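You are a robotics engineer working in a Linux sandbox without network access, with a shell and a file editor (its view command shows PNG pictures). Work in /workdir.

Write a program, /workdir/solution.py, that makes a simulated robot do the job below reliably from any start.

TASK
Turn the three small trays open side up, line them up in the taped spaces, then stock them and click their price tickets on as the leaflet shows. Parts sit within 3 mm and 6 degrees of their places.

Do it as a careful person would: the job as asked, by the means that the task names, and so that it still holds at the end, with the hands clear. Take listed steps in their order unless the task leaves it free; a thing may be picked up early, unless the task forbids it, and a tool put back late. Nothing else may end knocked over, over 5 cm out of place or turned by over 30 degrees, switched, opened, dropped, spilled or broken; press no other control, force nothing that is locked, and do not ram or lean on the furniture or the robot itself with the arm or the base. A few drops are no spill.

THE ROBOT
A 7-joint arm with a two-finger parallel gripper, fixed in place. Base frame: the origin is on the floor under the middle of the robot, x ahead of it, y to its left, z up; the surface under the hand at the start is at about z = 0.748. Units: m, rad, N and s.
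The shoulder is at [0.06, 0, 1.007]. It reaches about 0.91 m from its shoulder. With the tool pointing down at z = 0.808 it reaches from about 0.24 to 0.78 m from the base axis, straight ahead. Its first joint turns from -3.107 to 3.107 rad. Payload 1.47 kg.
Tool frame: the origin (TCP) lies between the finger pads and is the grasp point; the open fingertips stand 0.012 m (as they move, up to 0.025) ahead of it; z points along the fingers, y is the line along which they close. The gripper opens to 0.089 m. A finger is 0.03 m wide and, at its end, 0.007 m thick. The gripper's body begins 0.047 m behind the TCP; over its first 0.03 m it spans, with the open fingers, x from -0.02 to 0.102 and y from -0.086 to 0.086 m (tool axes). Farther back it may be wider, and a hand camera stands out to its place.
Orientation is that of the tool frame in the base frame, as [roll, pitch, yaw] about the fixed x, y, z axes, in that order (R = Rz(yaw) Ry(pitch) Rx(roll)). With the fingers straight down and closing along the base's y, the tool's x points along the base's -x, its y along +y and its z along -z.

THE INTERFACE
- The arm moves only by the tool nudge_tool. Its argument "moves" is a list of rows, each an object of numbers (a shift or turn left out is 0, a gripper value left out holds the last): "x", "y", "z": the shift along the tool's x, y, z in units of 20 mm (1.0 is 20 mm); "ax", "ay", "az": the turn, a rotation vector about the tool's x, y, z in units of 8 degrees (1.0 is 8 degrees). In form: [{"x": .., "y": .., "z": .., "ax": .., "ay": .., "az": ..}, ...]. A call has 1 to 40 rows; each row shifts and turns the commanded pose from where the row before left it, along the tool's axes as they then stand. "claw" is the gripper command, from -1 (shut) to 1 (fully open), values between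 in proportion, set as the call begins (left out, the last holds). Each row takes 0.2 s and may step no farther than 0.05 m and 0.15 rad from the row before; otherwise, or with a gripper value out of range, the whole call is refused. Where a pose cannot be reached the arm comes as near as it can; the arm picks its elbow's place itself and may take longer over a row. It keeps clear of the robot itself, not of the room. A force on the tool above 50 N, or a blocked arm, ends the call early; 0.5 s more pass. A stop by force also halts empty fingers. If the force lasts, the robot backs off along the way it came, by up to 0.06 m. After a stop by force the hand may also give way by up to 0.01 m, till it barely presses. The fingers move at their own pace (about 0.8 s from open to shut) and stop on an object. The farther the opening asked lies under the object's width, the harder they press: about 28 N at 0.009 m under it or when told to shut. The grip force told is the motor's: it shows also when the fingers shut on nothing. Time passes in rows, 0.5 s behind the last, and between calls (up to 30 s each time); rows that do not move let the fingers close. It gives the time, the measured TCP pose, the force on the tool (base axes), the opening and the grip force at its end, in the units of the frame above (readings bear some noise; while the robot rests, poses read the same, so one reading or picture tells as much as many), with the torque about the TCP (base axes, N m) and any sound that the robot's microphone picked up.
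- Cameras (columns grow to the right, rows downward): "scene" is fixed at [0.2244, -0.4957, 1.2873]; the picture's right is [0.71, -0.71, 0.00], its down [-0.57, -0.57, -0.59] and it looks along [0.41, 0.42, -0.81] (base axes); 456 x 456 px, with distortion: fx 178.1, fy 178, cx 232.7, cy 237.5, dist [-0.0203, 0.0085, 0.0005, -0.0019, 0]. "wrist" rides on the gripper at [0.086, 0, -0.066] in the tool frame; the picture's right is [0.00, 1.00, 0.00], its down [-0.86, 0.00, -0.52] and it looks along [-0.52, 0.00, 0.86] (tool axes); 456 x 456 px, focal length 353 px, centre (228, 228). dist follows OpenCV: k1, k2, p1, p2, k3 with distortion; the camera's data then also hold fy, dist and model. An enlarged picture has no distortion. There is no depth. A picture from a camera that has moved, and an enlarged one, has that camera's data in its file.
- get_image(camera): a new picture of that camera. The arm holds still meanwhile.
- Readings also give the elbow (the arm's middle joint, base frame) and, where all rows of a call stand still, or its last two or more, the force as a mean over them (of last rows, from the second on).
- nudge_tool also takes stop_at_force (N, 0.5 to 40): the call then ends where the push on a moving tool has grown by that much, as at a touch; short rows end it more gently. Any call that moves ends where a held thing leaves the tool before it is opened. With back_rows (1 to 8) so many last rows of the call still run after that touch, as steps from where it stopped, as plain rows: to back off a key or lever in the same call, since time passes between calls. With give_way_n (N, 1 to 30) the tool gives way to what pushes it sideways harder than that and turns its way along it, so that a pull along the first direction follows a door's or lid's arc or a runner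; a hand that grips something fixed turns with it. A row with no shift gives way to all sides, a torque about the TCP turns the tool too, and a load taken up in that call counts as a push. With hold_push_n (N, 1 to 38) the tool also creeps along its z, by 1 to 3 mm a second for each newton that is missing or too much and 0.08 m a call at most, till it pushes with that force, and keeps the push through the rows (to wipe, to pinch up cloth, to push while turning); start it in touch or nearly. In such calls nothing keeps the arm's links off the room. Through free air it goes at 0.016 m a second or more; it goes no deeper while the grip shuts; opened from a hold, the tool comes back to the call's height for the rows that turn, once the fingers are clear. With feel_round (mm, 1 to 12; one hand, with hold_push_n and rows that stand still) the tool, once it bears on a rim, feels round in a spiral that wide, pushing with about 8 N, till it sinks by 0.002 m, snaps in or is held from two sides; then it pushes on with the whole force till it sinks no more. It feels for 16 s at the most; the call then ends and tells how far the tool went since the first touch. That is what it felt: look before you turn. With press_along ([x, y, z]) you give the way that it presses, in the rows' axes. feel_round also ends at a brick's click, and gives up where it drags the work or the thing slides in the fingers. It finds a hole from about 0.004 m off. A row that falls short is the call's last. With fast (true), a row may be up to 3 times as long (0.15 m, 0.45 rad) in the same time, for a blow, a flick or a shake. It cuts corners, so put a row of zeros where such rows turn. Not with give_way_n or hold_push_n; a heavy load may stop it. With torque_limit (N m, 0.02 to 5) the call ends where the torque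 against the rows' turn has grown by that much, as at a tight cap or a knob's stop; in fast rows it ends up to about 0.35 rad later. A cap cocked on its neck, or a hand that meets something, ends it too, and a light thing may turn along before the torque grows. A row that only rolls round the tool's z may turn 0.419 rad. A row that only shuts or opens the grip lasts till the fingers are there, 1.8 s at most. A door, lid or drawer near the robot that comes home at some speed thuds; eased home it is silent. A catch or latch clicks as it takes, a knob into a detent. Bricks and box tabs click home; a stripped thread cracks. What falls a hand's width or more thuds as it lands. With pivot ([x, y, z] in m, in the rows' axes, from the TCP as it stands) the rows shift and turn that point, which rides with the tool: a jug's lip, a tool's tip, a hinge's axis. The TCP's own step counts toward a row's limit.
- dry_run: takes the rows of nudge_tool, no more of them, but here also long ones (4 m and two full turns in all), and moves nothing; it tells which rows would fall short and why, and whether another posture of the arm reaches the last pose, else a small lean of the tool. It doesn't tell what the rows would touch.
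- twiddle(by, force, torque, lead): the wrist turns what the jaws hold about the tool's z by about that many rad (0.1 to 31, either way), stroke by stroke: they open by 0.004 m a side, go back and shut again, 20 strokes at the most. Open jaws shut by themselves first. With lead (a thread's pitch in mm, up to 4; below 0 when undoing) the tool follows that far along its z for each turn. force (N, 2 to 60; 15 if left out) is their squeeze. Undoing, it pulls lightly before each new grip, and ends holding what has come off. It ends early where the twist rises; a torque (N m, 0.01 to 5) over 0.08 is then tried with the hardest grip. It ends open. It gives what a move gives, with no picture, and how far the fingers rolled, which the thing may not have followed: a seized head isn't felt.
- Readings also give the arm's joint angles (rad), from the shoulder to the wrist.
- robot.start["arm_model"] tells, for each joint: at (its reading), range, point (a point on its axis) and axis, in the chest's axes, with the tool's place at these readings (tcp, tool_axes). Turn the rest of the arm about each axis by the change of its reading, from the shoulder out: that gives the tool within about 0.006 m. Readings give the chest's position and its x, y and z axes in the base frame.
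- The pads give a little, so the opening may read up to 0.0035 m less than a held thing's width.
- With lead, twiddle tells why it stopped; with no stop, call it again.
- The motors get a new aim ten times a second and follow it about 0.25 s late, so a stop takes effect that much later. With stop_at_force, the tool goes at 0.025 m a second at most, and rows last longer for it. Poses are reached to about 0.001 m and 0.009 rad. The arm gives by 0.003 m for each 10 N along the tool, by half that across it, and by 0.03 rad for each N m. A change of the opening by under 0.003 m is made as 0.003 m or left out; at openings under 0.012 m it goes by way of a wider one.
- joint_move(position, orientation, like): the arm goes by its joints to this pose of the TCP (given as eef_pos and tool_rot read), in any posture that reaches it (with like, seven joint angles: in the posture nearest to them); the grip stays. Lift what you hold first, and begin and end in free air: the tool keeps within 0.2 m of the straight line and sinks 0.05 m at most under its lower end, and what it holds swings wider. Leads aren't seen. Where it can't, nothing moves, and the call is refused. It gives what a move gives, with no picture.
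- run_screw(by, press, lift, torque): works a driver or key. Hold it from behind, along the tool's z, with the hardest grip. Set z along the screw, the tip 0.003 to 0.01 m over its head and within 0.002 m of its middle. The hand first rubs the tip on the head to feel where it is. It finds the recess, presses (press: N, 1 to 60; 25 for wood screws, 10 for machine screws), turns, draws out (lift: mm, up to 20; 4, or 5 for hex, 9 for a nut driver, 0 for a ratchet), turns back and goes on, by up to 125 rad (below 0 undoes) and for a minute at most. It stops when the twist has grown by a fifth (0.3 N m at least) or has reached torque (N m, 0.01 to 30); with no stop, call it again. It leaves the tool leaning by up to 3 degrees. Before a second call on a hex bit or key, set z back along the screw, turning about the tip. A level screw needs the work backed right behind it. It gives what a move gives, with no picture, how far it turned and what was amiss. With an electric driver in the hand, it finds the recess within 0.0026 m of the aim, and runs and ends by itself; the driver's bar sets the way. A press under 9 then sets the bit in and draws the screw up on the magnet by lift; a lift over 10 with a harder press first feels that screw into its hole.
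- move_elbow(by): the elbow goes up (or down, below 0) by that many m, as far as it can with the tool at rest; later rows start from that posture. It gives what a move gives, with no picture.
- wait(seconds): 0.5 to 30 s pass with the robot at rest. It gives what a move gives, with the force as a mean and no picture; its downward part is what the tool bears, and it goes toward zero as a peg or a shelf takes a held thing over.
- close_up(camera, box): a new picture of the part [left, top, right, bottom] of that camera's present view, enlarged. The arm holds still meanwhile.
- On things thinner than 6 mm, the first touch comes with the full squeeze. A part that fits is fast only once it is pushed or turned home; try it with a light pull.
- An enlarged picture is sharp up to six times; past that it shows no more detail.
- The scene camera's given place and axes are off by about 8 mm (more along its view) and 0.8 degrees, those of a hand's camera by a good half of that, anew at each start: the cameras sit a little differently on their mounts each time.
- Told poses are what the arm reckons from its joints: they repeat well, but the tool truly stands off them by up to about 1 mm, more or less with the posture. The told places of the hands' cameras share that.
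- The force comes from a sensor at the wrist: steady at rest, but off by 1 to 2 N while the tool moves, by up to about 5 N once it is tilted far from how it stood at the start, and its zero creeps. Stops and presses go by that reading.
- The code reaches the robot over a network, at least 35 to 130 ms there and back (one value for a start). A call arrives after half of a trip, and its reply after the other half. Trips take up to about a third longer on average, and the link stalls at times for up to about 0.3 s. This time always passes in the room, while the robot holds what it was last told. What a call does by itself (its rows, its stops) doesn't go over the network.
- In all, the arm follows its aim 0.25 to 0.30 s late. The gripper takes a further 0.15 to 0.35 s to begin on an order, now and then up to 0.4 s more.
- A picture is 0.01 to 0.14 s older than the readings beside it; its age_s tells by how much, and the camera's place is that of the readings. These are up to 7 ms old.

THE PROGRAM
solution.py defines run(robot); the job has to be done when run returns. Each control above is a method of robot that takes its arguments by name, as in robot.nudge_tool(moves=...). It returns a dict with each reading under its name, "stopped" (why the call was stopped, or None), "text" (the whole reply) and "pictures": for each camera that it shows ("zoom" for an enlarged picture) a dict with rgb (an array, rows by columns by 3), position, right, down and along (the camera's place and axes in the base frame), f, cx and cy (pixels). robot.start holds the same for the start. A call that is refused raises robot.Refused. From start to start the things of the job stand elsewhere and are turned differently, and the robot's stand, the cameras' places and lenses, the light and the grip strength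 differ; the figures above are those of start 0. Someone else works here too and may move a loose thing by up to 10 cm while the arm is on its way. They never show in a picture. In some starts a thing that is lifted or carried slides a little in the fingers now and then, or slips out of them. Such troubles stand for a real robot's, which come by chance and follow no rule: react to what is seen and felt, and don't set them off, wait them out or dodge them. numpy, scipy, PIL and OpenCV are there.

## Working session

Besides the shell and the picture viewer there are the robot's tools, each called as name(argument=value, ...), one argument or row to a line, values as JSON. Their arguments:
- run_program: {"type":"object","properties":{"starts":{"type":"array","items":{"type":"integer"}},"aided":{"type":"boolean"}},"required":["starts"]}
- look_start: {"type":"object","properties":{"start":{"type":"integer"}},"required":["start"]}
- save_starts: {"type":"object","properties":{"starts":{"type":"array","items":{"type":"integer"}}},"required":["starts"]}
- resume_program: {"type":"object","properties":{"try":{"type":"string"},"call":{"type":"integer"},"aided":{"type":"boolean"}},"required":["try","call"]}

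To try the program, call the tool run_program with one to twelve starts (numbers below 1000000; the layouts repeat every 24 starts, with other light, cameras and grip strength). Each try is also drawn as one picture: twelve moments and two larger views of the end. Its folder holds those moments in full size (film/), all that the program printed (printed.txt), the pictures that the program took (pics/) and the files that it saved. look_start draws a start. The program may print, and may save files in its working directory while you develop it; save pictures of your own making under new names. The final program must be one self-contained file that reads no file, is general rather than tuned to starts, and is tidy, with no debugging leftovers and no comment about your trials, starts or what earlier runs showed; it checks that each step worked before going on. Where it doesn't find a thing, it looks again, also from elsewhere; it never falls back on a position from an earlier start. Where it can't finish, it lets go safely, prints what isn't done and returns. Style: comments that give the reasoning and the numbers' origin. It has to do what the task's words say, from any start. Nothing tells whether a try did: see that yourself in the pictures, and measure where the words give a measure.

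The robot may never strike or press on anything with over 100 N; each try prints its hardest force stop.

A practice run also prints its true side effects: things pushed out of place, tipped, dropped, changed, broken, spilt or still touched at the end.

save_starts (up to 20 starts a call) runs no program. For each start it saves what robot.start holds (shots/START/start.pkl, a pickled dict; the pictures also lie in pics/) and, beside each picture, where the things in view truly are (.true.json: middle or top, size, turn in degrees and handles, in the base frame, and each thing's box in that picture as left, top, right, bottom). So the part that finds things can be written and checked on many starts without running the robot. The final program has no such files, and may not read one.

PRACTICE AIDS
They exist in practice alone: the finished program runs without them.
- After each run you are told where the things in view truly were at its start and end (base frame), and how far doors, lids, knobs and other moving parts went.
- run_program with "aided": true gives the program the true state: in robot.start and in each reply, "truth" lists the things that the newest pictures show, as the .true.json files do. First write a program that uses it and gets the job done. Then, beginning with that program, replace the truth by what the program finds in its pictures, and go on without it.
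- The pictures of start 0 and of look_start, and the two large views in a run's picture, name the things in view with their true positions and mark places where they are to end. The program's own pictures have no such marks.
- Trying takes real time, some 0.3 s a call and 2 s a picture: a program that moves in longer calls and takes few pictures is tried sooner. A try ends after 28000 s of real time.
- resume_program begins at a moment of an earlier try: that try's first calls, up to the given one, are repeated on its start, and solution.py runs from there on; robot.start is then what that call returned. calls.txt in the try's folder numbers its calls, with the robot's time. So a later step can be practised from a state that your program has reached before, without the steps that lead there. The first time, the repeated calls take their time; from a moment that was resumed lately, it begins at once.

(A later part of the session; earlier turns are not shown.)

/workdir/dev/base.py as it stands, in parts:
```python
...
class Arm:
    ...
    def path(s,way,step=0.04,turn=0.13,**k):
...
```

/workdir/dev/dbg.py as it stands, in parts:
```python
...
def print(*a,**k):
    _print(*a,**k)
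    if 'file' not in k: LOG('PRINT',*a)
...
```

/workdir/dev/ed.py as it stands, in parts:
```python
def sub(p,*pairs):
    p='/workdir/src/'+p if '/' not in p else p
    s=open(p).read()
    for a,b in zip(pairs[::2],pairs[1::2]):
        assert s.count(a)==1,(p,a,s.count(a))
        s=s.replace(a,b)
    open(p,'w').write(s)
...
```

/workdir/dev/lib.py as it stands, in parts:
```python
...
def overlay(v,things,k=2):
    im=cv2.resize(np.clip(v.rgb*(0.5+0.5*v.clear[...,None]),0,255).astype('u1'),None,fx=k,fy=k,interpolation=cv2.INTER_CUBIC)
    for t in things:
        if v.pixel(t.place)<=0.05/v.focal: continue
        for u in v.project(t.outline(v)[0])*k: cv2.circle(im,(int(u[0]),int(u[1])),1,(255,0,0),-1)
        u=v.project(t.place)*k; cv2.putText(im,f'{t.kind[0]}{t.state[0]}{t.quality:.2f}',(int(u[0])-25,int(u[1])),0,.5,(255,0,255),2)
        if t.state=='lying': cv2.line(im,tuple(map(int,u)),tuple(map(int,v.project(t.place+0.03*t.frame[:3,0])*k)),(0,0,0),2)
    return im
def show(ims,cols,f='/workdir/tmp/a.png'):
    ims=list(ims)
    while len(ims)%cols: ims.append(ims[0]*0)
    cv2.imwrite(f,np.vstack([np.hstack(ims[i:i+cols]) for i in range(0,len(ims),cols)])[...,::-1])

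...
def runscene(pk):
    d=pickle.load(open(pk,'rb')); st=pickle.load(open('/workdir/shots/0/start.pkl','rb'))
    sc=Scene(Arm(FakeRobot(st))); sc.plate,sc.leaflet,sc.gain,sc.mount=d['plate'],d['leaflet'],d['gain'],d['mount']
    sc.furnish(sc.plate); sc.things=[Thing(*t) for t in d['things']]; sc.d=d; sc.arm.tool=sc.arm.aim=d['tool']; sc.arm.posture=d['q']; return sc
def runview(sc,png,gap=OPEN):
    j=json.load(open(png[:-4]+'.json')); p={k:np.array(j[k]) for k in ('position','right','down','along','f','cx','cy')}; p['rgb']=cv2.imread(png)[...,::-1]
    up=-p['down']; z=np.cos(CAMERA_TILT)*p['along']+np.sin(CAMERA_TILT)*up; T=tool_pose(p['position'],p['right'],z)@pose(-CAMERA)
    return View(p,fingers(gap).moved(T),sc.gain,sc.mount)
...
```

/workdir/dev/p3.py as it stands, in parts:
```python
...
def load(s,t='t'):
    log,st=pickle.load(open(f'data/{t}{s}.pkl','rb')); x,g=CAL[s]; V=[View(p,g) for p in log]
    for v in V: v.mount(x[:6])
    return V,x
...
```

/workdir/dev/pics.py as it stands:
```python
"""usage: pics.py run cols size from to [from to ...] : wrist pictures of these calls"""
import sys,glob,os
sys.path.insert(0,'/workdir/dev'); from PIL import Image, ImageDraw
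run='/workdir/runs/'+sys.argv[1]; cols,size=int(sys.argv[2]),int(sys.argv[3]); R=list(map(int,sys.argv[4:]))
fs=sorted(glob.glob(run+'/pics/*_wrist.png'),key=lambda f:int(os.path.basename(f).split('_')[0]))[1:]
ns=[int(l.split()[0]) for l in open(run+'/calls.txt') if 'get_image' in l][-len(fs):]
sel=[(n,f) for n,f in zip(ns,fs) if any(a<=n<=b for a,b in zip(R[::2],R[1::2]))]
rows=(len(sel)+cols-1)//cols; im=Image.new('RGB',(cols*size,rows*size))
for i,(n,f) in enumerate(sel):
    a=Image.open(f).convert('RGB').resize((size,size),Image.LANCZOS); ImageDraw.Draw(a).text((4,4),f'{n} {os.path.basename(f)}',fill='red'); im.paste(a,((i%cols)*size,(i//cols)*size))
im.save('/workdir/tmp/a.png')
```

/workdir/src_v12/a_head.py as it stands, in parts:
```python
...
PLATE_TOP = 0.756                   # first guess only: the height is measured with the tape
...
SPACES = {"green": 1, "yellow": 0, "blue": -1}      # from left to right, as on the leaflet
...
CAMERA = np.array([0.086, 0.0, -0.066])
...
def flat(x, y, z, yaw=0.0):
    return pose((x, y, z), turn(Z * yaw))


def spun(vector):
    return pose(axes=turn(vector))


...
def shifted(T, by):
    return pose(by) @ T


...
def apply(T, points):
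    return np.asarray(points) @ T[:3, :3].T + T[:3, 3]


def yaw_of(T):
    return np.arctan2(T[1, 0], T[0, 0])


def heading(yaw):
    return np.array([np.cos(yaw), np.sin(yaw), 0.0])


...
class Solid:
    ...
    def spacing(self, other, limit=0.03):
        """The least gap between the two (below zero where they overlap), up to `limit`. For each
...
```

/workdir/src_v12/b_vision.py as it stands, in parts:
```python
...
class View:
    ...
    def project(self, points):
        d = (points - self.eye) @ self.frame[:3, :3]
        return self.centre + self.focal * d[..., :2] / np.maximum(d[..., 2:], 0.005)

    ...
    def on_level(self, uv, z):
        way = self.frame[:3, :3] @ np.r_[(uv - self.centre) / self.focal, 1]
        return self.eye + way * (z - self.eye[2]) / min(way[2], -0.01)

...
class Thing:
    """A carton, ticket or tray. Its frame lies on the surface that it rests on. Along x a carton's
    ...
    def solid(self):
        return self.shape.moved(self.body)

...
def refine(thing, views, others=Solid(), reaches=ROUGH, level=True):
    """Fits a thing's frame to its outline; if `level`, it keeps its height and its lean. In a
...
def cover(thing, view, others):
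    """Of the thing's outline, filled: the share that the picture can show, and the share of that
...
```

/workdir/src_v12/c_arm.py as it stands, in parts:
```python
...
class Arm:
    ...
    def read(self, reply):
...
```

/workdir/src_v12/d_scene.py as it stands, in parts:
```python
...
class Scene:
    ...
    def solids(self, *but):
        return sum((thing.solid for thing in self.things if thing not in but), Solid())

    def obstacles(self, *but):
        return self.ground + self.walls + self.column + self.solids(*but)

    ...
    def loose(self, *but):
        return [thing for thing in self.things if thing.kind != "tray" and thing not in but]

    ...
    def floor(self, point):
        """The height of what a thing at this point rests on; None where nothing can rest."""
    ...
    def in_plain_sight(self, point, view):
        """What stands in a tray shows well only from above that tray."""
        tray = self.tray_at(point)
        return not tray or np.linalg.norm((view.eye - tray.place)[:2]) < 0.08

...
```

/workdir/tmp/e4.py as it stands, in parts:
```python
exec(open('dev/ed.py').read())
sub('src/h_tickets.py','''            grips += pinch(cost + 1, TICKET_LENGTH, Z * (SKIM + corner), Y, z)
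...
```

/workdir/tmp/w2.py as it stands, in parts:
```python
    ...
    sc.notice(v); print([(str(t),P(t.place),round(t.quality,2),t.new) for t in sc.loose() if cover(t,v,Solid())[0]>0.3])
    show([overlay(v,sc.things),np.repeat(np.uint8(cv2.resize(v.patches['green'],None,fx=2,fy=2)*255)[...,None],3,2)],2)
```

View /workdir/tmp/a.png

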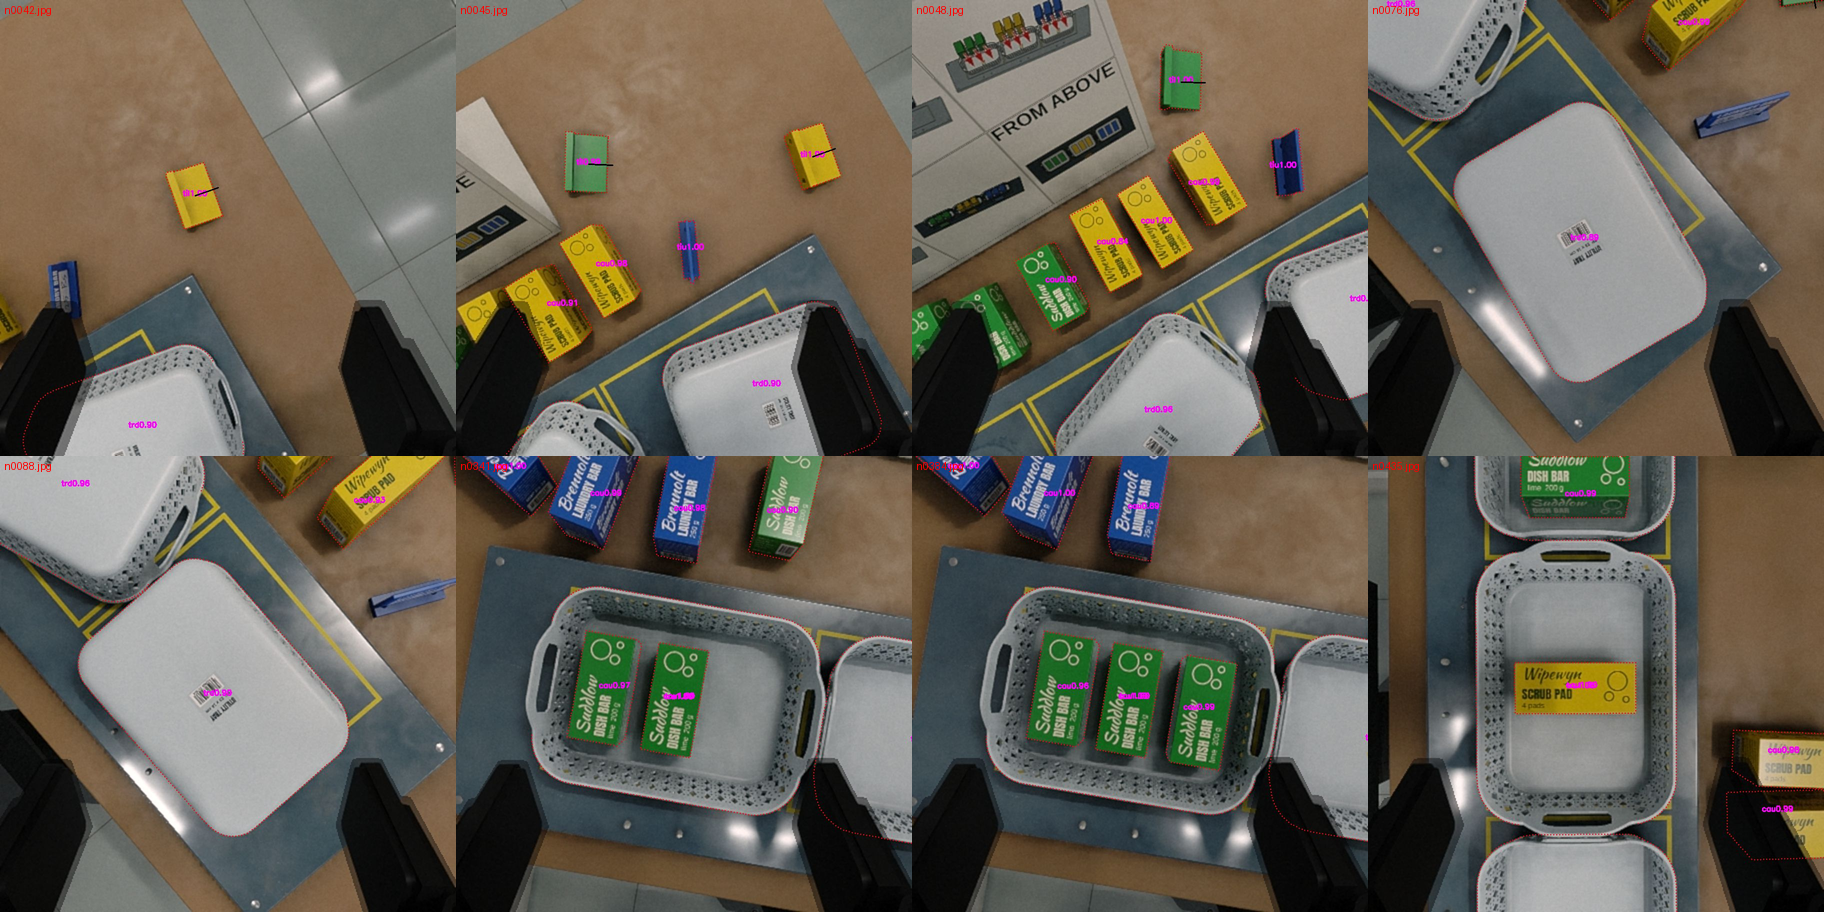

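```bash
cd /workdir && sed -i "s/v.patches\['green'\]/v.patches[os.environ.get('C','green')]/" tmp/w2.py && sed -i '1a import os' tmp/w2.py && C=blue python tmp/w2.py runs/075_start152/n0076.pkl; grep -n "class View" -A95 src/b_vision.py | sed -n 1,110p; grep -n "^def cover" -A22 src/b_vision.py
```

```text
runs/075_start152/n0076.pkl
 known yellow carton up [207, -200] 0.99 [0.58 0.89] -> 0.94 [208, -201]
 known blue ticket up [173, -298] 1.0 [1.   0.26] -> 0.99 [173, -300]
[('yellow carton', [207, -200], 0.99, False)]
27:class View:
28-    """A picture of the hand camera. `mount` (shift and turn in the camera's axes) corrects the
29-    camera's told place, `gain` its colour cast; `screen` is a solid that hides what is behind."""
30-
31-    def __init__(self, picture, screen, gain, mount):
32-        self.rgb = (picture["rgb"] * gain).astype(np.float32)
33-        axes = np.column_stack([picture[k] for k in ("right", "down", "along")])
34-        self.told = pose(picture["position"], Rotation.from_matrix(axes).as_matrix())
35-        self.focal, self.centre = picture["f"], np.array([picture["cx"], picture["cy"]])
36-        self.screen = screen
37-        self.remount(mount)
38-
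39-    def remount(self, mount):
40-        self.frame = self.told @ pose(mount[:3], turn(mount[3:]))
41-        self.eye = self.frame[:3, 3]
42-
43-    def project(self, points):
44-        d = (points - self.eye) @ self.frame[:3, :3]
45-        return self.centre + self.focal * d[..., :2] / np.maximum(d[..., 2:], 0.005)
46-
47-    def off_line(self, points, uv, normals):
48-        """By how many pixels the points miss the lines through `uv`."""
49-        return ((self.project(points) - uv) * normals).sum(1)
50-
51-    def on_level(self, uv, z):
52-        way = self.frame[:3, :3] @ np.r_[(uv - self.centre) / self.focal, 1]
53-        return self.eye + way * (z - self.eye[2]) / min(way[2], -0.01)
54-
55-    def pixel(self, point):
56-        """A pixel's size at that point."""
57-        return max((point - self.eye) @ self.frame[:3, 2], 0.05) / self.focal
58-
59-    def draw(self, parts, size=None, origin=0, shrink=1):
60-        """The outline of convex parts (each an array of points), filled."""
61-        mask = np.zeros(size or self.rgb.shape[:2], np.uint8)
62-        for points in parts:
63-            uv = np.clip((self.project(points) - origin) / shrink - 0.5, -2000, 2000)
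64-            cv2.fillConvexPoly(mask, cv2.convexHull(np.int32(np.round(uv * 8))), 1, shift=3)
65-        return mask
66-
67-    @cached_property
68-    def clear(self):
69-        """1 where the screen doesn't hide the view; 4 px are added for the blur."""
70-        return 1 - cv2.dilate(self.draw(self.screen.corners()), disc(4)).astype(np.float32)
71-
72-    def at(self, image, points):
73-        """An image's values at a 2D array of points; NaN where they can't be seen."""
74-        uv = self.project(points)
75-        return np.where(sample(self.clear, uv) > 0.5, sample(image, uv), np.nan)
76-
77-    @cached_property
78-    def masks(self):
79-        """How surely each pixel belongs to a kind of surface, from 0 to 1. The measures are
80-        ratios, so shade doesn't matter. The bench reads up to 0.14 as yellow and the plate up
81-        to 0.17 as blue; the parts read 0.5 or more, and about 0.3 under a lamp's sheen."""
82-        soft = cv2.GaussianBlur(self.rgb, (0, 0), 0.8)
83-        (r, g, b), bright = soft.transpose(2, 0, 1), soft.max(2) + 15
84-        green = ramp((g - np.maximum(r, b)) / bright, 0.06, 0.22)
85-        yellow = ramp((g - b - np.abs(r - 1.08 * g)) / bright, 0.18, 0.34) * (1 - green)
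86-        blue = ramp((b - g) / bright, 0.19, 0.31) * (b > r)
87-        pale = ramp(soft.min(2) / bright, 0.72, 0.82)
88-        return {"green": green, "yellow": yellow, "blue": blue, "pale": pale,
89-                "bench": ramp((r - b) / bright, 0.04, 0.20)}
90-
91-    @cached_property
92-    def patches(self):
93-        """The masks of the parts' colours with the print filled in: holes of up to 25 cm2. If they
94-        have the bench's colour, which a ticket's label has in the shade, only up to 10 cm2."""
95-        area = self.pixel(self.on_level(self.centre, PLATE_TOP)) ** 2
96-        patches = {}
97-        for colour in SPACES:
98-            mask = np.uint8(self.masks[colour] > 0.5)
99-            rings, tree = cv2.findContours(mask, cv2.RETR_CCOMP, cv2.CHAIN_APPROX_SIMPLE)
100-            sizes = np.ones(mask.shape, np.float32)
101-            for i, ring in enumerate(rings):
102-                if tree[0, i, 3] >= 0:
103-                    cv2.drawContours(sizes, [ring], -1, cv2.contourArea(ring) * area, -1)
104-            filled = sizes < np.where(self.masks["bench"] < 0.9, 0.0025, 0.0010)
105-            patches[colour] = np.maximum(self.masks[colour], filled)
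106-        return patches
107-
108-    def across(self, image, points, along, outward, reach):
109-        """Profiles of an image across edges, in steps of a quarter pixel, `reach` pixels to both
110-        sides. Gives the profiles, their pixel places and the edges' normals in the picture."""
111-        uv = self.project(points)
112-        normal = unit(self.project(points + 1e-3 * along) - uv)[:, ::-1] * (1, -1)
113-        side = ((self.project(points + 1e-3 * outward) - uv) * normal).sum(1)
114-        normal *= np.where(side < 0, -1, 1)[:, None]
115-        steps = np.arange(-round(4 * reach), round(4 * reach) + 1) / 4
116-        places = uv[:, None] + steps[:, None] * normal[:, None]
117-        values = sample(image, places)
118-        values[~(sample(self.clear, places) > 0.5)] = np.nan
119-        return values, places, normal
120-
121-
122-# A ticket in its body's frame: on the underside of its foot, with z up the card.
335:def cover(thing, view, others):
336-    """Of the thing's outline, filled: the share that the picture can show, and the share of that
337-    which has the thing's colour."""
338-    inside = view.draw(thing.parts())
339-    whole = cv2.contourArea(cv2.convexHull(np.float32(view.project(np.vstack(thing.parts())))))
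340-    at = thing.outline(view)[0]
341-    visible = inside * view.clear
342-    if not len(at) or visible.sum() < 20:
343-        return 0.0, 0.0
344-    share = min(1, visible.sum() / (0.9 * whole)) - others.hides(view.eye, at + 0.002 * Z).mean()
345-    return share, (view.patches[thing.colour] * visible).sum() / visible.sum()
346-
347-
348-def identify(colour, place, reach, view, evidence, others):
349-    """The carton or ticket that best explains a patch of colour, or None. A ticket's outline also
350-    fits three edges of a carton's top, so it has to match the patch better than a carton does."""
351-    carton, *tickets = [
352-        found for kind, state in (("carton", "up"), ("ticket", "lying"), ("ticket", "up"))
353-        for found in match(Thing(kind, colour, state, pose(place)), view, evidence, reach)]
354-    top = max(score for score, _ in [carton, *tickets])
355-    if top < 0.4:
356-        return None
357-    rivals = [found for found in tickets if top > carton[0] + 0.05 and found[0] > top - 0.2]
```

View /workdir/tmp/a.png

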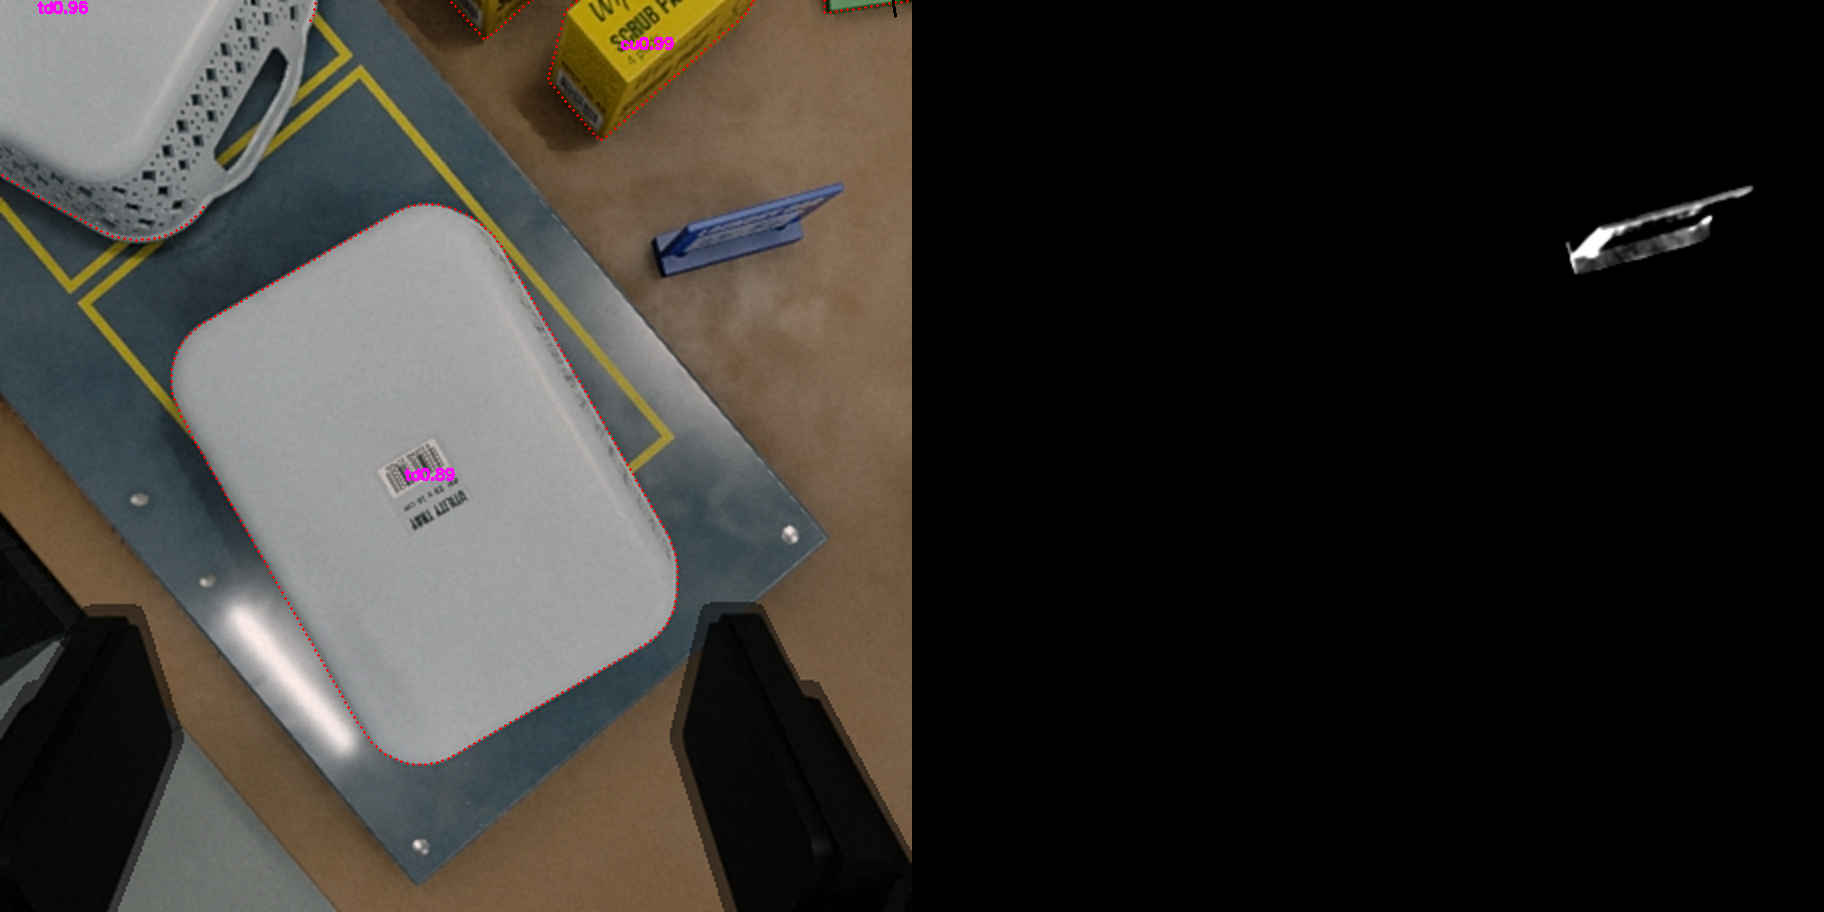

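```bash
cd /workdir && cat dev/lib.py | head -60; cat tmp/reg.py; nproc; ls runs/07[1235]*/n*.pkl | wc -l
```

```text
import glob,pickle,time,sys
for f in sorted(glob.glob('/workdir/src/*.py')): exec(compile(open(f).read(),f,'exec'))
np.set_printoptions(precision=2,suppress=True,linewidth=200)
CAL=pickle.load(open('/workdir/data/cal.pkl','rb'))
def loadv(s,t='t',cal=True):
    log,st=pickle.load(open(f'/workdir/data/{t}{s}.pkl','rb')); x,g=CAL[s]; V=[]
    if not cal: g=white_balance(log[1:4])
    for p in log: V.append(View(p,fingers(OPEN).moved(pose(p['p'],p['R'])),g,x[:6]*cal))
    return V,flat(x[6],x[7],x[9],x[8]),st
def overlay(v,things,k=2):
    im=cv2.resize(np.clip(v.rgb*(0.5+0.5*v.clear[...,None]),0,255).astype('u1'),None,fx=k,fy=k,interpolation=cv2.INTER_CUBIC)
    for t in things:
        if v.pixel(t.place)<=0.05/v.focal: continue
        for u in v.project(t.outline(v)[0])*k: cv2.circle(im,(int(u[0]),int(u[1])),1,(255,0,0),-1)
        u=v.project(t.place)*k; cv2.putText(im,f'{t.kind[0]}{t.state[0]}{t.quality:.2f}',(int(u[0])-25,int(u[1])),0,.5,(255,0,255),2)
        if t.state=='lying': cv2.line(im,tuple(map(int,u)),tuple(map(int,v.project(t.place+0.03*t.frame[:3,0])*k)),(0,0,0),2)
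    return im
def show(ims,cols,f='/workdir/tmp/a.png'):
    ims=list(ims)
    while len(ims)%cols: ims.append(ims[0]*0)
    cv2.imwrite(f,np.vstack([np.hstack(ims[i:i+cols]) for i in range(0,len(ims),cols)])[...,::-1])

class FakeRobot:
    class Refused(Exception): pass
    def __init__(s,st): s.start=st
def offline(s):
    V,pl,st=loadv(s); p2,m,L=pickle.load(open('/workdir/data/cal2.pkl','rb'))[s]
    sc=Scene(Arm(FakeRobot(st))); sc.plate=p2; sc.leaflet=L; sc.mount=m; sc.furnish(p2)
    for v in V: v.remount(m)
    return sc,V
def pack(T): return [(t.kind,t.colour,t.state,t.frame,t.quality) for t in T]
def loaded(s):
    sc,V=offline(s); sc.things=[Thing(*t) for t in pickle.load(open('/workdir/data/things.pkl','rb'))[s]]; return sc
import json,os

def runscene(pk):
    d=pickle.load(open(pk,'rb')); st=pickle.load(open('/workdir/shots/0/start.pkl','rb'))
    sc=Scene(Arm(FakeRobot(st))); sc.plate,sc.leaflet,sc.gain,sc.mount=d['plate'],d['leaflet'],d['gain'],d['mount']
    sc.furnish(sc.plate); sc.things=[Thing(*t) for t in d['things']]; sc.d=d; sc.arm.tool=sc.arm.aim=d['tool']; sc.arm.posture=d['q']; return sc
def runview(sc,png,gap=OPEN):
    j=json.load(open(png[:-4]+'.json')); p={k:np.array(j[k]) for k in ('position','right','down','along','f','cx','cy')}; p['rgb']=cv2.imread(png)[...,::-1]
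    up=-p['down']; z=np.cos(CAMERA_TILT)*p['along']+np.sin(CAMERA_TILT)*up; T=tool_pose(p['position'],p['right'],z)@pose(-CAMERA)
    return View(p,fingers(gap).moved(T),sc.gain,sc.mount)
import glob,json
def picof(pk):
    """the wrist picture that belongs to a notice pickle"""
    d=pickle.load(open(pk,'rb')); eye=apply(d['tool'],CAMERA); run=os.path.dirname(pk); n=int(pk[-8:-4])
    fs=sorted(glob.glob(run+'/pics/*_wrist.json'),key=lambda f:int(os.path.basename(f).split('_')[0]))[1:]
    ns=[int(l.split()[0]) for l in open(run+'/calls.txt') if 'get_image' in l][-len(fs):]
    c=[(np.linalg.norm(np.array(json.load(open(f))['position'])-eye),f,k) for f,k in zip(fs,ns)]
    c=[(abs(k-n),f) for e,f,k in c if e<min(x[0] for x in c)+1e-3]
    return min(c)[1][:-5]+'.png'
def LOG(*a): pass
def SHOW(*a): pass
def KEEP(*a): pass
def DBG(*a): pass
import sys
exec(open('dev/lib.py').read().replace('/workdir/src/','/workdir/'+sys.argv[1]+'/'))
np.set_printoptions(precision=4,suppress=True,linewidth=200)
for run in ['runs/056_start26','runs/056_start30','runs/055_start4']:
    js=sorted(glob.glob(run+'/pics/*_wrist.json'),key=lambda f:int(os.path.basename(f).split('_')[0]))[1:]
    P=np.array([json.load(open(f))['position'] for f in js])
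    ns=np.array([int(l.split()[0]) for l in open(run+'/calls.txt') if 'get_image' in l][-len(js):])
    pks=sorted(glob.glob(run+'/n*.pkl')); sc=runscene(pks[0]); gain=sc.gain
    sc.mount=np.zeros(6); V=[runview(sc,f[:-5]+'.png') for f in js[:8]]
    score,pl=find_plate(V[:3]); j=json.load(open(js[0])); z=np.cos(CAMERA_TILT)*np.array(j['along'])-np.sin(CAMERA_TILT)*np.array(j['down'])
    pl,m,miss=calibrate(V,pl,tool_pose(np.array(j['position']),np.array(j['right']),z)@pose(-CAMERA)); print(round(score,3),pl[:3,3],m,round(miss,3))
    t=find_tray(V[:2],pl[:3,3],0.1); print(t.state,t.place,round(t.quality,3))
    for pk in pks[::4]:
        sc=runscene(pk); n=int(pk[-8:-4]); e=np.linalg.norm(P-apply(sc.d['tool'],CAMERA),axis=1)
        i=np.argmin(np.where(e<e.min()+1e-3,np.abs(ns-n),1e9)); v=runview(sc,js[i][:-5]+'.png')
        sc.things=[Thing(*t) for t in pickle.loads(sc.d['before'])]; sc.notice(v)
        print(n,len(sc.things),sum(t.frame[:3,[0,3]].ravel() for t in sc.things),round(sum(t.quality for t in sc.things),3))
for f in sorted(glob.glob('runs/055_start*/e*.pkl'))[::9]:
    d=pickle.load(open(f,'rb')); sc=runscene(f)
    V=[View(v,Solid(*v['screen']),sc.gain,sc.mount) for v in d['views']]
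    it=iter(V+V); Scene.view=lambda *a: next(it)
    g=d['guess'] and Thing(*d['guess']); sc.things+=[g] if g else []
    t=sc.examine(d['colour'],d['place'],g); print(f,t and (str(t),t.state,t.place,t.body[:3,0],round(t.quality,2)))
2
2618
```

```bash
cd /workdir && cat > tmp/z1.py <<'EOF'
exec(open('dev/lib.py').read())
rows=[]; crops=[]
for run in sorted(glob.glob('runs/07[1235]*')):
    js=sorted(glob.glob(run+'/pics/*_wrist.json'),key=lambda f:int(os.path.basename(f).split('_')[0]))[1:]
    P=np.array([json.load(open(f))['position'] for f in js])
    ns=np.array([int(l.split()[0]) for l in open(run+'/calls.txt') if 'get_image' in l][-len(js):])
    for pk in sorted(glob.glob(run+'/n*.pkl')):
        d=pickle.load(open(pk,'rb')); before=[Thing(*t) for t in pickle.loads(d['before'])]; after=[Thing(*t) for t in d['things']]
        gone=[i for i,t in enumerate(before) if t.kind!='tray' and not any(a.colour==t.colour and a.kind==t.kind and np.linalg.norm(a.place-t.place)<0.015 for a in after)]
        if not gone: continue
        sc=runscene(pk); n=int(pk[-8:-4]); e=np.linalg.norm(P-apply(sc.d['tool'],CAMERA),axis=1)
        i=np.argmin(np.where(e<e.min()+1e-3,np.abs(ns-n),1e9)); v=runview(sc,js[i][:-5]+'.png',round(d['gap'],3)); sc.things=before
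        for k in gone:
            t=before[k]; o=sc.obstacles(t); fit=refine(t,[v],o,reaches=(0.004,0.0015,0.001)); c=cover(fit,v,o)
            rows.append((run[5:],n,str(t),t.state,round(fit.quality,2),round(c[1],2)))
            im=overlay(v,[fit]); u=np.int32(v.project(t.centre)*2)+120; im=np.pad(im,((120,120),(120,120),(0,0)))[max(0,u[1]-120):,max(0,u[0]-120):][:240,:240].copy()
            im=cv2.resize(im,(200,200)); cv2.putText(im,f'{run[-3:]}:{n} q{fit.quality:.2f} c{c[1]:.2f}',(2,14),0,.45,(255,255,255),1); crops.append(im)
order=np.argsort([-r[4] for r in rows])
for i in order: print(rows[i])
show([crops[i] for i in order[:54]],9)
EOF
timeout 550 python tmp/z1.py | head -90
```

```text
('072_start92', 59, 'blue carton', 'up', 1.0, np.float32(0.27))
('072_start86', 59, 'blue carton', 'up', 0.99, np.float32(0.27))
('075_start152', 76, 'blue ticket', 'up', 0.99, np.float32(0.27))
('073_start141', 55, 'blue carton', 'up', 0.98, np.float32(0.29))
('071_start68', 58, 'blue carton', 'up', 0.97, np.float32(0.24))
('073_start140', 59, 'blue carton', 'up', 0.95, np.float32(0.25))
('072_start144', 59, 'blue carton', 'up', 0.94, np.float32(0.21))
('071_start83', 56, 'blue carton', 'up', 0.93, np.float32(0.11))
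('072_start86', 59, 'blue carton', 'up', 0.84, np.float32(0.22))
('073_start142', 59, 'green carton', 'up', 0.81, np.float32(0.27))
('071_start83', 522, 'blue carton', 'up', 0.68, np.float32(0.28))
('071_start69', 246, 'green carton', 'up', 0.58, np.float32(0.59))
('071_start78', 316, 'yellow carton', 'up', 0.49, np.float32(0.68))
```

View /workdir/tmp/a.png

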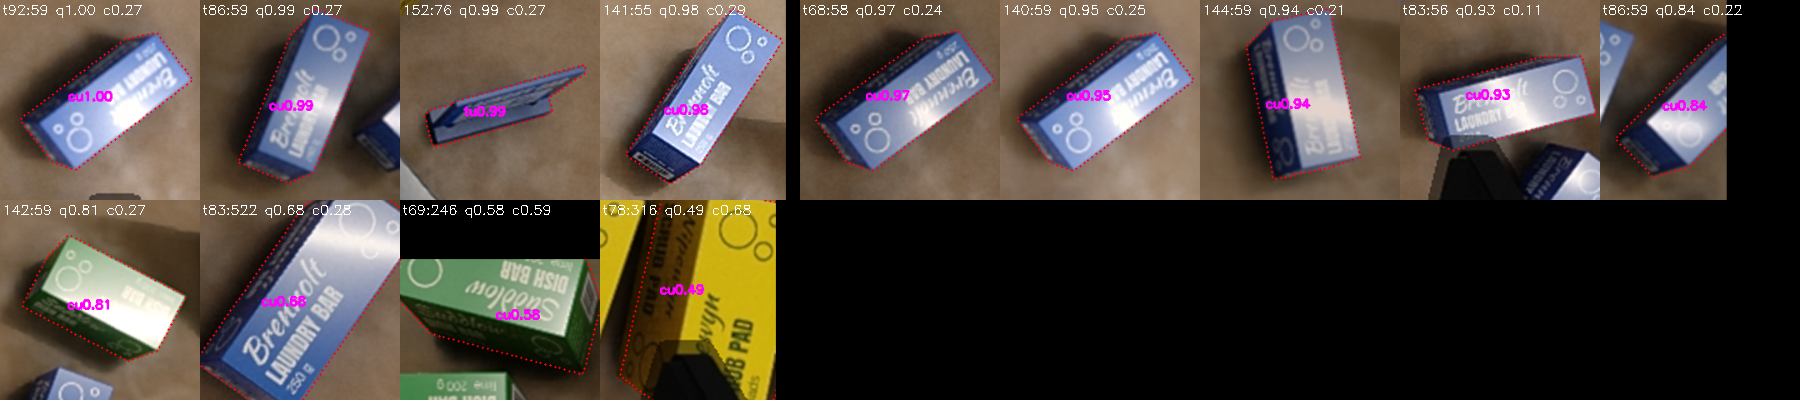

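```bash
cd /workdir && grep -h " hover " runs/0[67]*/log.txt | awk '{q=$5; s=$6; c=$7; if (c<0.35 || q<0.6) print q, s, c}' | sort -n | tr '\n' ';' | cut -c1-2500; echo; grep -h " hover " runs/0[67]*/log.txt | wc -l; cat > tmp/z2.py <<'EOF'
exec(open('dev/lib.py').read())
rng=np.random.default_rng(0); rows=[]; crops=[]; t0=time.time()
for run in sorted(glob.glob('runs/07[1235]*')):
    js=sorted(glob.glob(run+'/pics/*_wrist.json'),key=lambda f:int(os.path.basename(f).split('_')[0]))[1:]
    P=np.array([json.load(open(f))['position'] for f in js])
    ns=np.array([int(l.split()[0]) for l in open(run+'/calls.txt') if 'get_image' in l][-len(js):])
    pks=sorted(glob.glob(run+'/n*.pkl'))
    for pk in rng.choice(pks,9,replace=False):
        sc=runscene(pk); d=sc.d; n=int(pk[-8:-4]); e=np.linalg.norm(P-apply(sc.d['tool'],CAMERA),axis=1)
        i=np.argmin(np.where(e<e.min()+1e-3,np.abs(ns-n),1e9)); v=runview(sc,js[i][:-5]+'.png',round(d['gap'],3))
        real=list(sc.things); vis=[t for t in sc.loose() if cover(t,v,sc.obstacles(t))[0]>0.5]
        for k in range(24):
            if vis and k%2:      # the thing has been moved by 8 to 100 mm; its old place is checked
                t=vis[rng.integers(len(vis))]; g=replace(t,frame=shifted(t.frame,heading(rng.uniform(0,7))*rng.uniform(0.012,0.1))@spun(Z*rng.normal()*0.2)); sc.things=[x for x in real if x is not t]
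            else:
                p=v.on_level(rng.uniform(40,416,2),PLATE_TOP); kind,state=[('carton','up'),('ticket','up'),('ticket','lying')][rng.integers(3)]
                if sc.floor(p) is None: continue
                g=Thing(kind,list(SPACES)[rng.integers(3)],state,flat(p[0],p[1],sc.floor(p),yaw_of(sc.plate)+rng.integers(4)*np.pi/2+rng.normal()*0.1)); sc.things=real
            o=sc.obstacles()
            if g.solid.spacing(sc.solids())<-0.002 or not sc.in_plain_sight(g.place,v) or cover(g,v,o)[0]<0.75: continue
            fit=refine(g,[v],o,reaches=(0.004,0.0015,0.001)); c=cover(fit,v,o)[1]
            rows.append((fit.quality,c,k%2))
            if fit.quality>0.5 and c<0.3:
                im=overlay(v,[fit]); u=np.int32(v.project(g.centre)*2)+120; im=np.pad(im,((120,120),(120,120),(0,0)))[max(0,u[1]-120):,max(0,u[0]-120):][:240,:240].copy()
                im=cv2.resize(im,(200,200)); cv2.putText(im,f'{g.colour} q{fit.quality:.2f} c{c:.2f}',(2,14),0,.45,(255,255,255),1); crops.append((fit.quality,im))
R=np.array(rows); print(len(R),time.time()-t0)
for q in (0.5,0.6,0.7,0.8):
    print(q,[(int(((R[:,0]>q)&(R[:,1]>a)&(R[:,1]<=b)).sum())) for a,b in ((-1,0.05),(0.05,0.1),(0.1,0.2),(0.2,0.3),(0.3,1.1))])
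show([c for _,c in sorted(crops,key=lambda c:-c[0])[:27]],9)
EOF
timeout 550 python tmp/z2.py
```

```text
0.51 0.65 0.89;0.85 1.0 0.33;

1436
2595 45.84199595451355
0.5 [1, 0, 4, 3, 93]
0.6 [0, 0, 2, 0, 49]
0.7 [0, 0, 2, 0, 19]
0.8 [0, 0, 0, 0, 5]
```

View /workdir/tmp/a.png

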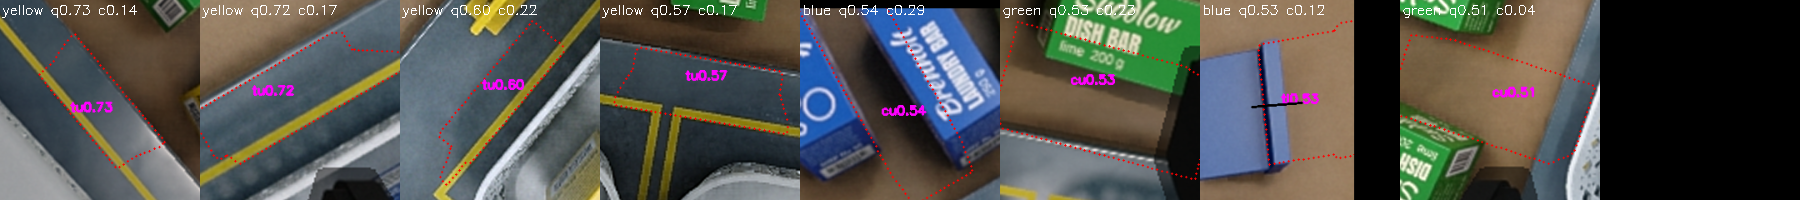

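```bash
cd /workdir && grep -h " hover " runs/073*/log.txt | head -3; grep -h "isn't where it was" runs/0[67]*/printed.txt | sort | uniq -c; grep -n "def notice" -A26 src/d_scene.py
```

```text
[214 t323 cpu23] hover 0.96 1.0 0.95 [-0.5  0.5] 0.18
[243 t365 cpu26] hover 0.92 1.0 0.94 [0.9 0.2] 0.04
[268 t402 cpu27] hover 0.9 1.0 0.89 [0.  0.5] 0.11
      1 Trying to click the green ticket on: the green ticket isn't where it was.
246:    def notice(self, view):
247-        """Brings the cartons and tickets up to date with a picture. Those that it shows well are
248-        fitted anew. One that no longer fits is kept only if its colour is still there and nothing
249-        explains that better: a lamp's sheen can hide half of a carton."""
250-        doubtful = []
251-        for thing in self.loose():
252-            others = self.obstacles(thing)
253-            if self.in_plain_sight(thing.place, view) and cover(thing, view, others)[0] > 0.75:
254-                fit = refine(thing, [view], others, reaches=(0.004, 0.0015, 0.001))
255-                coloured = cover(fit, view, others)[1]
256-                sure = fit.quality > 0.85 and coloured > 0.3
257-                self.renew(thing, oriented(fit, [view]) if sure else None)
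258-                if not sure and coloured > (0.3 if fit.quality > 0.6 else 0.7):
259-                    doubtful.append(fit if fit.quality > 0.6 else replace(thing, quality=0.6))
260-        self.strays = []
261-        for colour in SPACES:
262-            self.discover(view, colour)
263-        for thing in doubtful:
264-            rivals = [other for other in self.loose()
265-                      if other.colour == thing.colour and other.solid.spacing(thing.solid) < -0.003]
266-            if all(other.quality < thing.quality for other in rivals):
267-                self.things = [other for other in self.things if other not in rivals] + [thing]
268-
269-    def discover(self, view, colour):
270-        """Adds the things behind the patches of a colour that no known thing explains."""
271-        pixel = view.pixel(view.on_level(view.centre, PLATE_TOP))
272-        unknown = np.ones(view.clear.shape, np.uint8)
```

```bash
cd /workdir && python - <<'EOF'
exec(open('dev/ed.py').read())
sub('src/d_scene.py','''        fitted anew. One that no longer fits is kept only if its colour is still there and nothing
        explains that better: a lamp's sheen can hide half of a carton."""''','''        fitted anew. A lamp's sheen can blot out much of a thing's colour or outline, so it is also
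        kept if one of them is plain (an empty place fits by up to 0.75) and has no better rival."""''',
'''                if not sure and coloured > (0.3 if fit.quality > 0.6 else 0.7):
''','''                partly = coloured > (0.3 if fit.quality > 0.6 else 0.7) or fit.quality > 0.8
                if partly and not sure:
''')
EOF
grep -n "wait" runs/074_start163/calls.txt | awk '{print $1}' >/dev/null; awk '$2>960 && $2<1500 {printf "%s:%s ", $1, substr($4,1,1)}' runs/074_start163/calls.txt | cut -c1-3000; python dev/pics.py 074_start163 8 230 680 1090
```

```text
662:j 663:j 664:w 665:g 666:j 667:j 668:w 669:g 670:j 671:j 672:w 673:g 674:j 675:j 676:w 677:g 678:j 679:j 680:w 681:g 682:j 683:j 684:j 685:j 686:n 687:w 688:g 689:n 690:n 691:n 692:n 693:n 694:j 695:j 696:j 697:j 698:j 699:j 700:j 701:j 702:j 703:j 704:j 705:j 706:j 707:j 708:j 709:j 710:j 711:j 712:n 713:n 714:n 715:n 716:n 717:n 718:n 719:j 720:j 721:j 722:w 723:g 724:j 725:w 726:g 727:j 728:j 729:w 730:g 731:j 732:j 733:w 734:g 735:j 736:j 737:w 738:g 739:j 740:j 741:n 742:w 743:g 744:n 745:n 746:n 747:n 748:n 749:j 750:j 751:j 752:j 753:j 754:j 755:j 756:j 757:j 758:j 759:j 760:j 761:j 762:j 763:j 764:n 765:n 766:n 767:j 768:j 769:j 770:j 771:j 772:j 773:j 774:j 775:j 776:j 777:j 778:j 779:j 780:j 781:j 782:n 783:n 784:n 785:w 786:n 787:n 788:n 789:n 790:n 791:j 792:j 793:w 794:g 795:j 796:j 797:j 798:w 799:g 800:j 801:j 802:w 803:g 804:j 805:j 806:w 807:g 808:j 809:w 810:g 811:j 812:w 813:g 814:j 815:w 816:g 817:j 818:w 819:g 820:j 821:j 822:w 823:g 824:j 825:j 826:w 827:g 828:j 829:w 830:g 831:j 832:w 833:g 834:j 835:j 836:w 837:g 838:j 839:w 840:g 841:j 842:w 843:g 844:j 845:w 846:g 847:j 848:w 849:g 850:j 851:j 852:w 853:g 854:j 855:w 856:g 857:j 858:j 859:w 860:g 861:j 862:w 863:g 864:j 865:w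 866:g 867:j 868:j 869:w 870:g 871:j 872:w 873:g 874:j 875:j 876:j 877:n 878:w 879:g 880:n 881:n 882:n 883:n 884:n 885:j 886:j 887:j 888:j 889:j 890:j 891:j 892:j 893:j 894:j 895:j 896:j 897:j 898:j 899:j 900:n 901:n 902:n 903:n 904:n 905:n 906:n 907:j 908:j 909:w 910:g 911:j 912:j 913:n 914:w 915:g 916:n 917:n 918:n 919:n 920:n 921:n 922:n 923:n 924:j 925:j 926:w 927:g 928:j 929:j 930:n 931:w 932:g 933:n 934:n 935:n 936:n 937:n 938:n 939:n 940:n 941:j 942:j 943:w 944:g 945:j 946:j 947:n 948:w 949:g 950:n 951:n 952:n 953:n 954:n 955:n 956:n 957:n 958:j 959:j 960:w 961:g 962:j 963:w 964:g 965:j 966:w 967:g 968:j 969:w 970:g 971:j 972:j 973:w 974:g 975:j 976:j 977:n 978:w 979:g 980:n 981:n 982:n 983:n 984:n 985:j 986:j 987:j 988:j 989:j 990:j 991:j 992:j 993:j 994:j 995:j 996:j 997:j 998:j 999:j 1000:j 1001:j 1002:j 1003:j 1004:j 1005:j 1006:j 1007:n 1008:n 1009:n 1010:n 1011:j 1012:j 1013:j 1014:j 1015:j 1016:j 1017:j 1018:j 1019:j 1020:j 1021:j 1022:j 1023:j 1024:j 1025:j 1026:j 1027:j 1028:j 1029:j 1030:j 1031:j 1032:j 1033:n 1034:n 1035:n 1036:w 1037:n 1038:n 1039:n 1040:n 1041:n 1042:j 1043:j 1044:w 1045:g 1046:j 1047:w 1048:g 1049:j 1050:w 1051:g 1052:j 1053:j 1054:w 1055:g 1056:j 1057:w 1058:g 1059:j 1060:w 1061:g 1062:j 1063:j 1064:j 1065:w 1066:g 
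```

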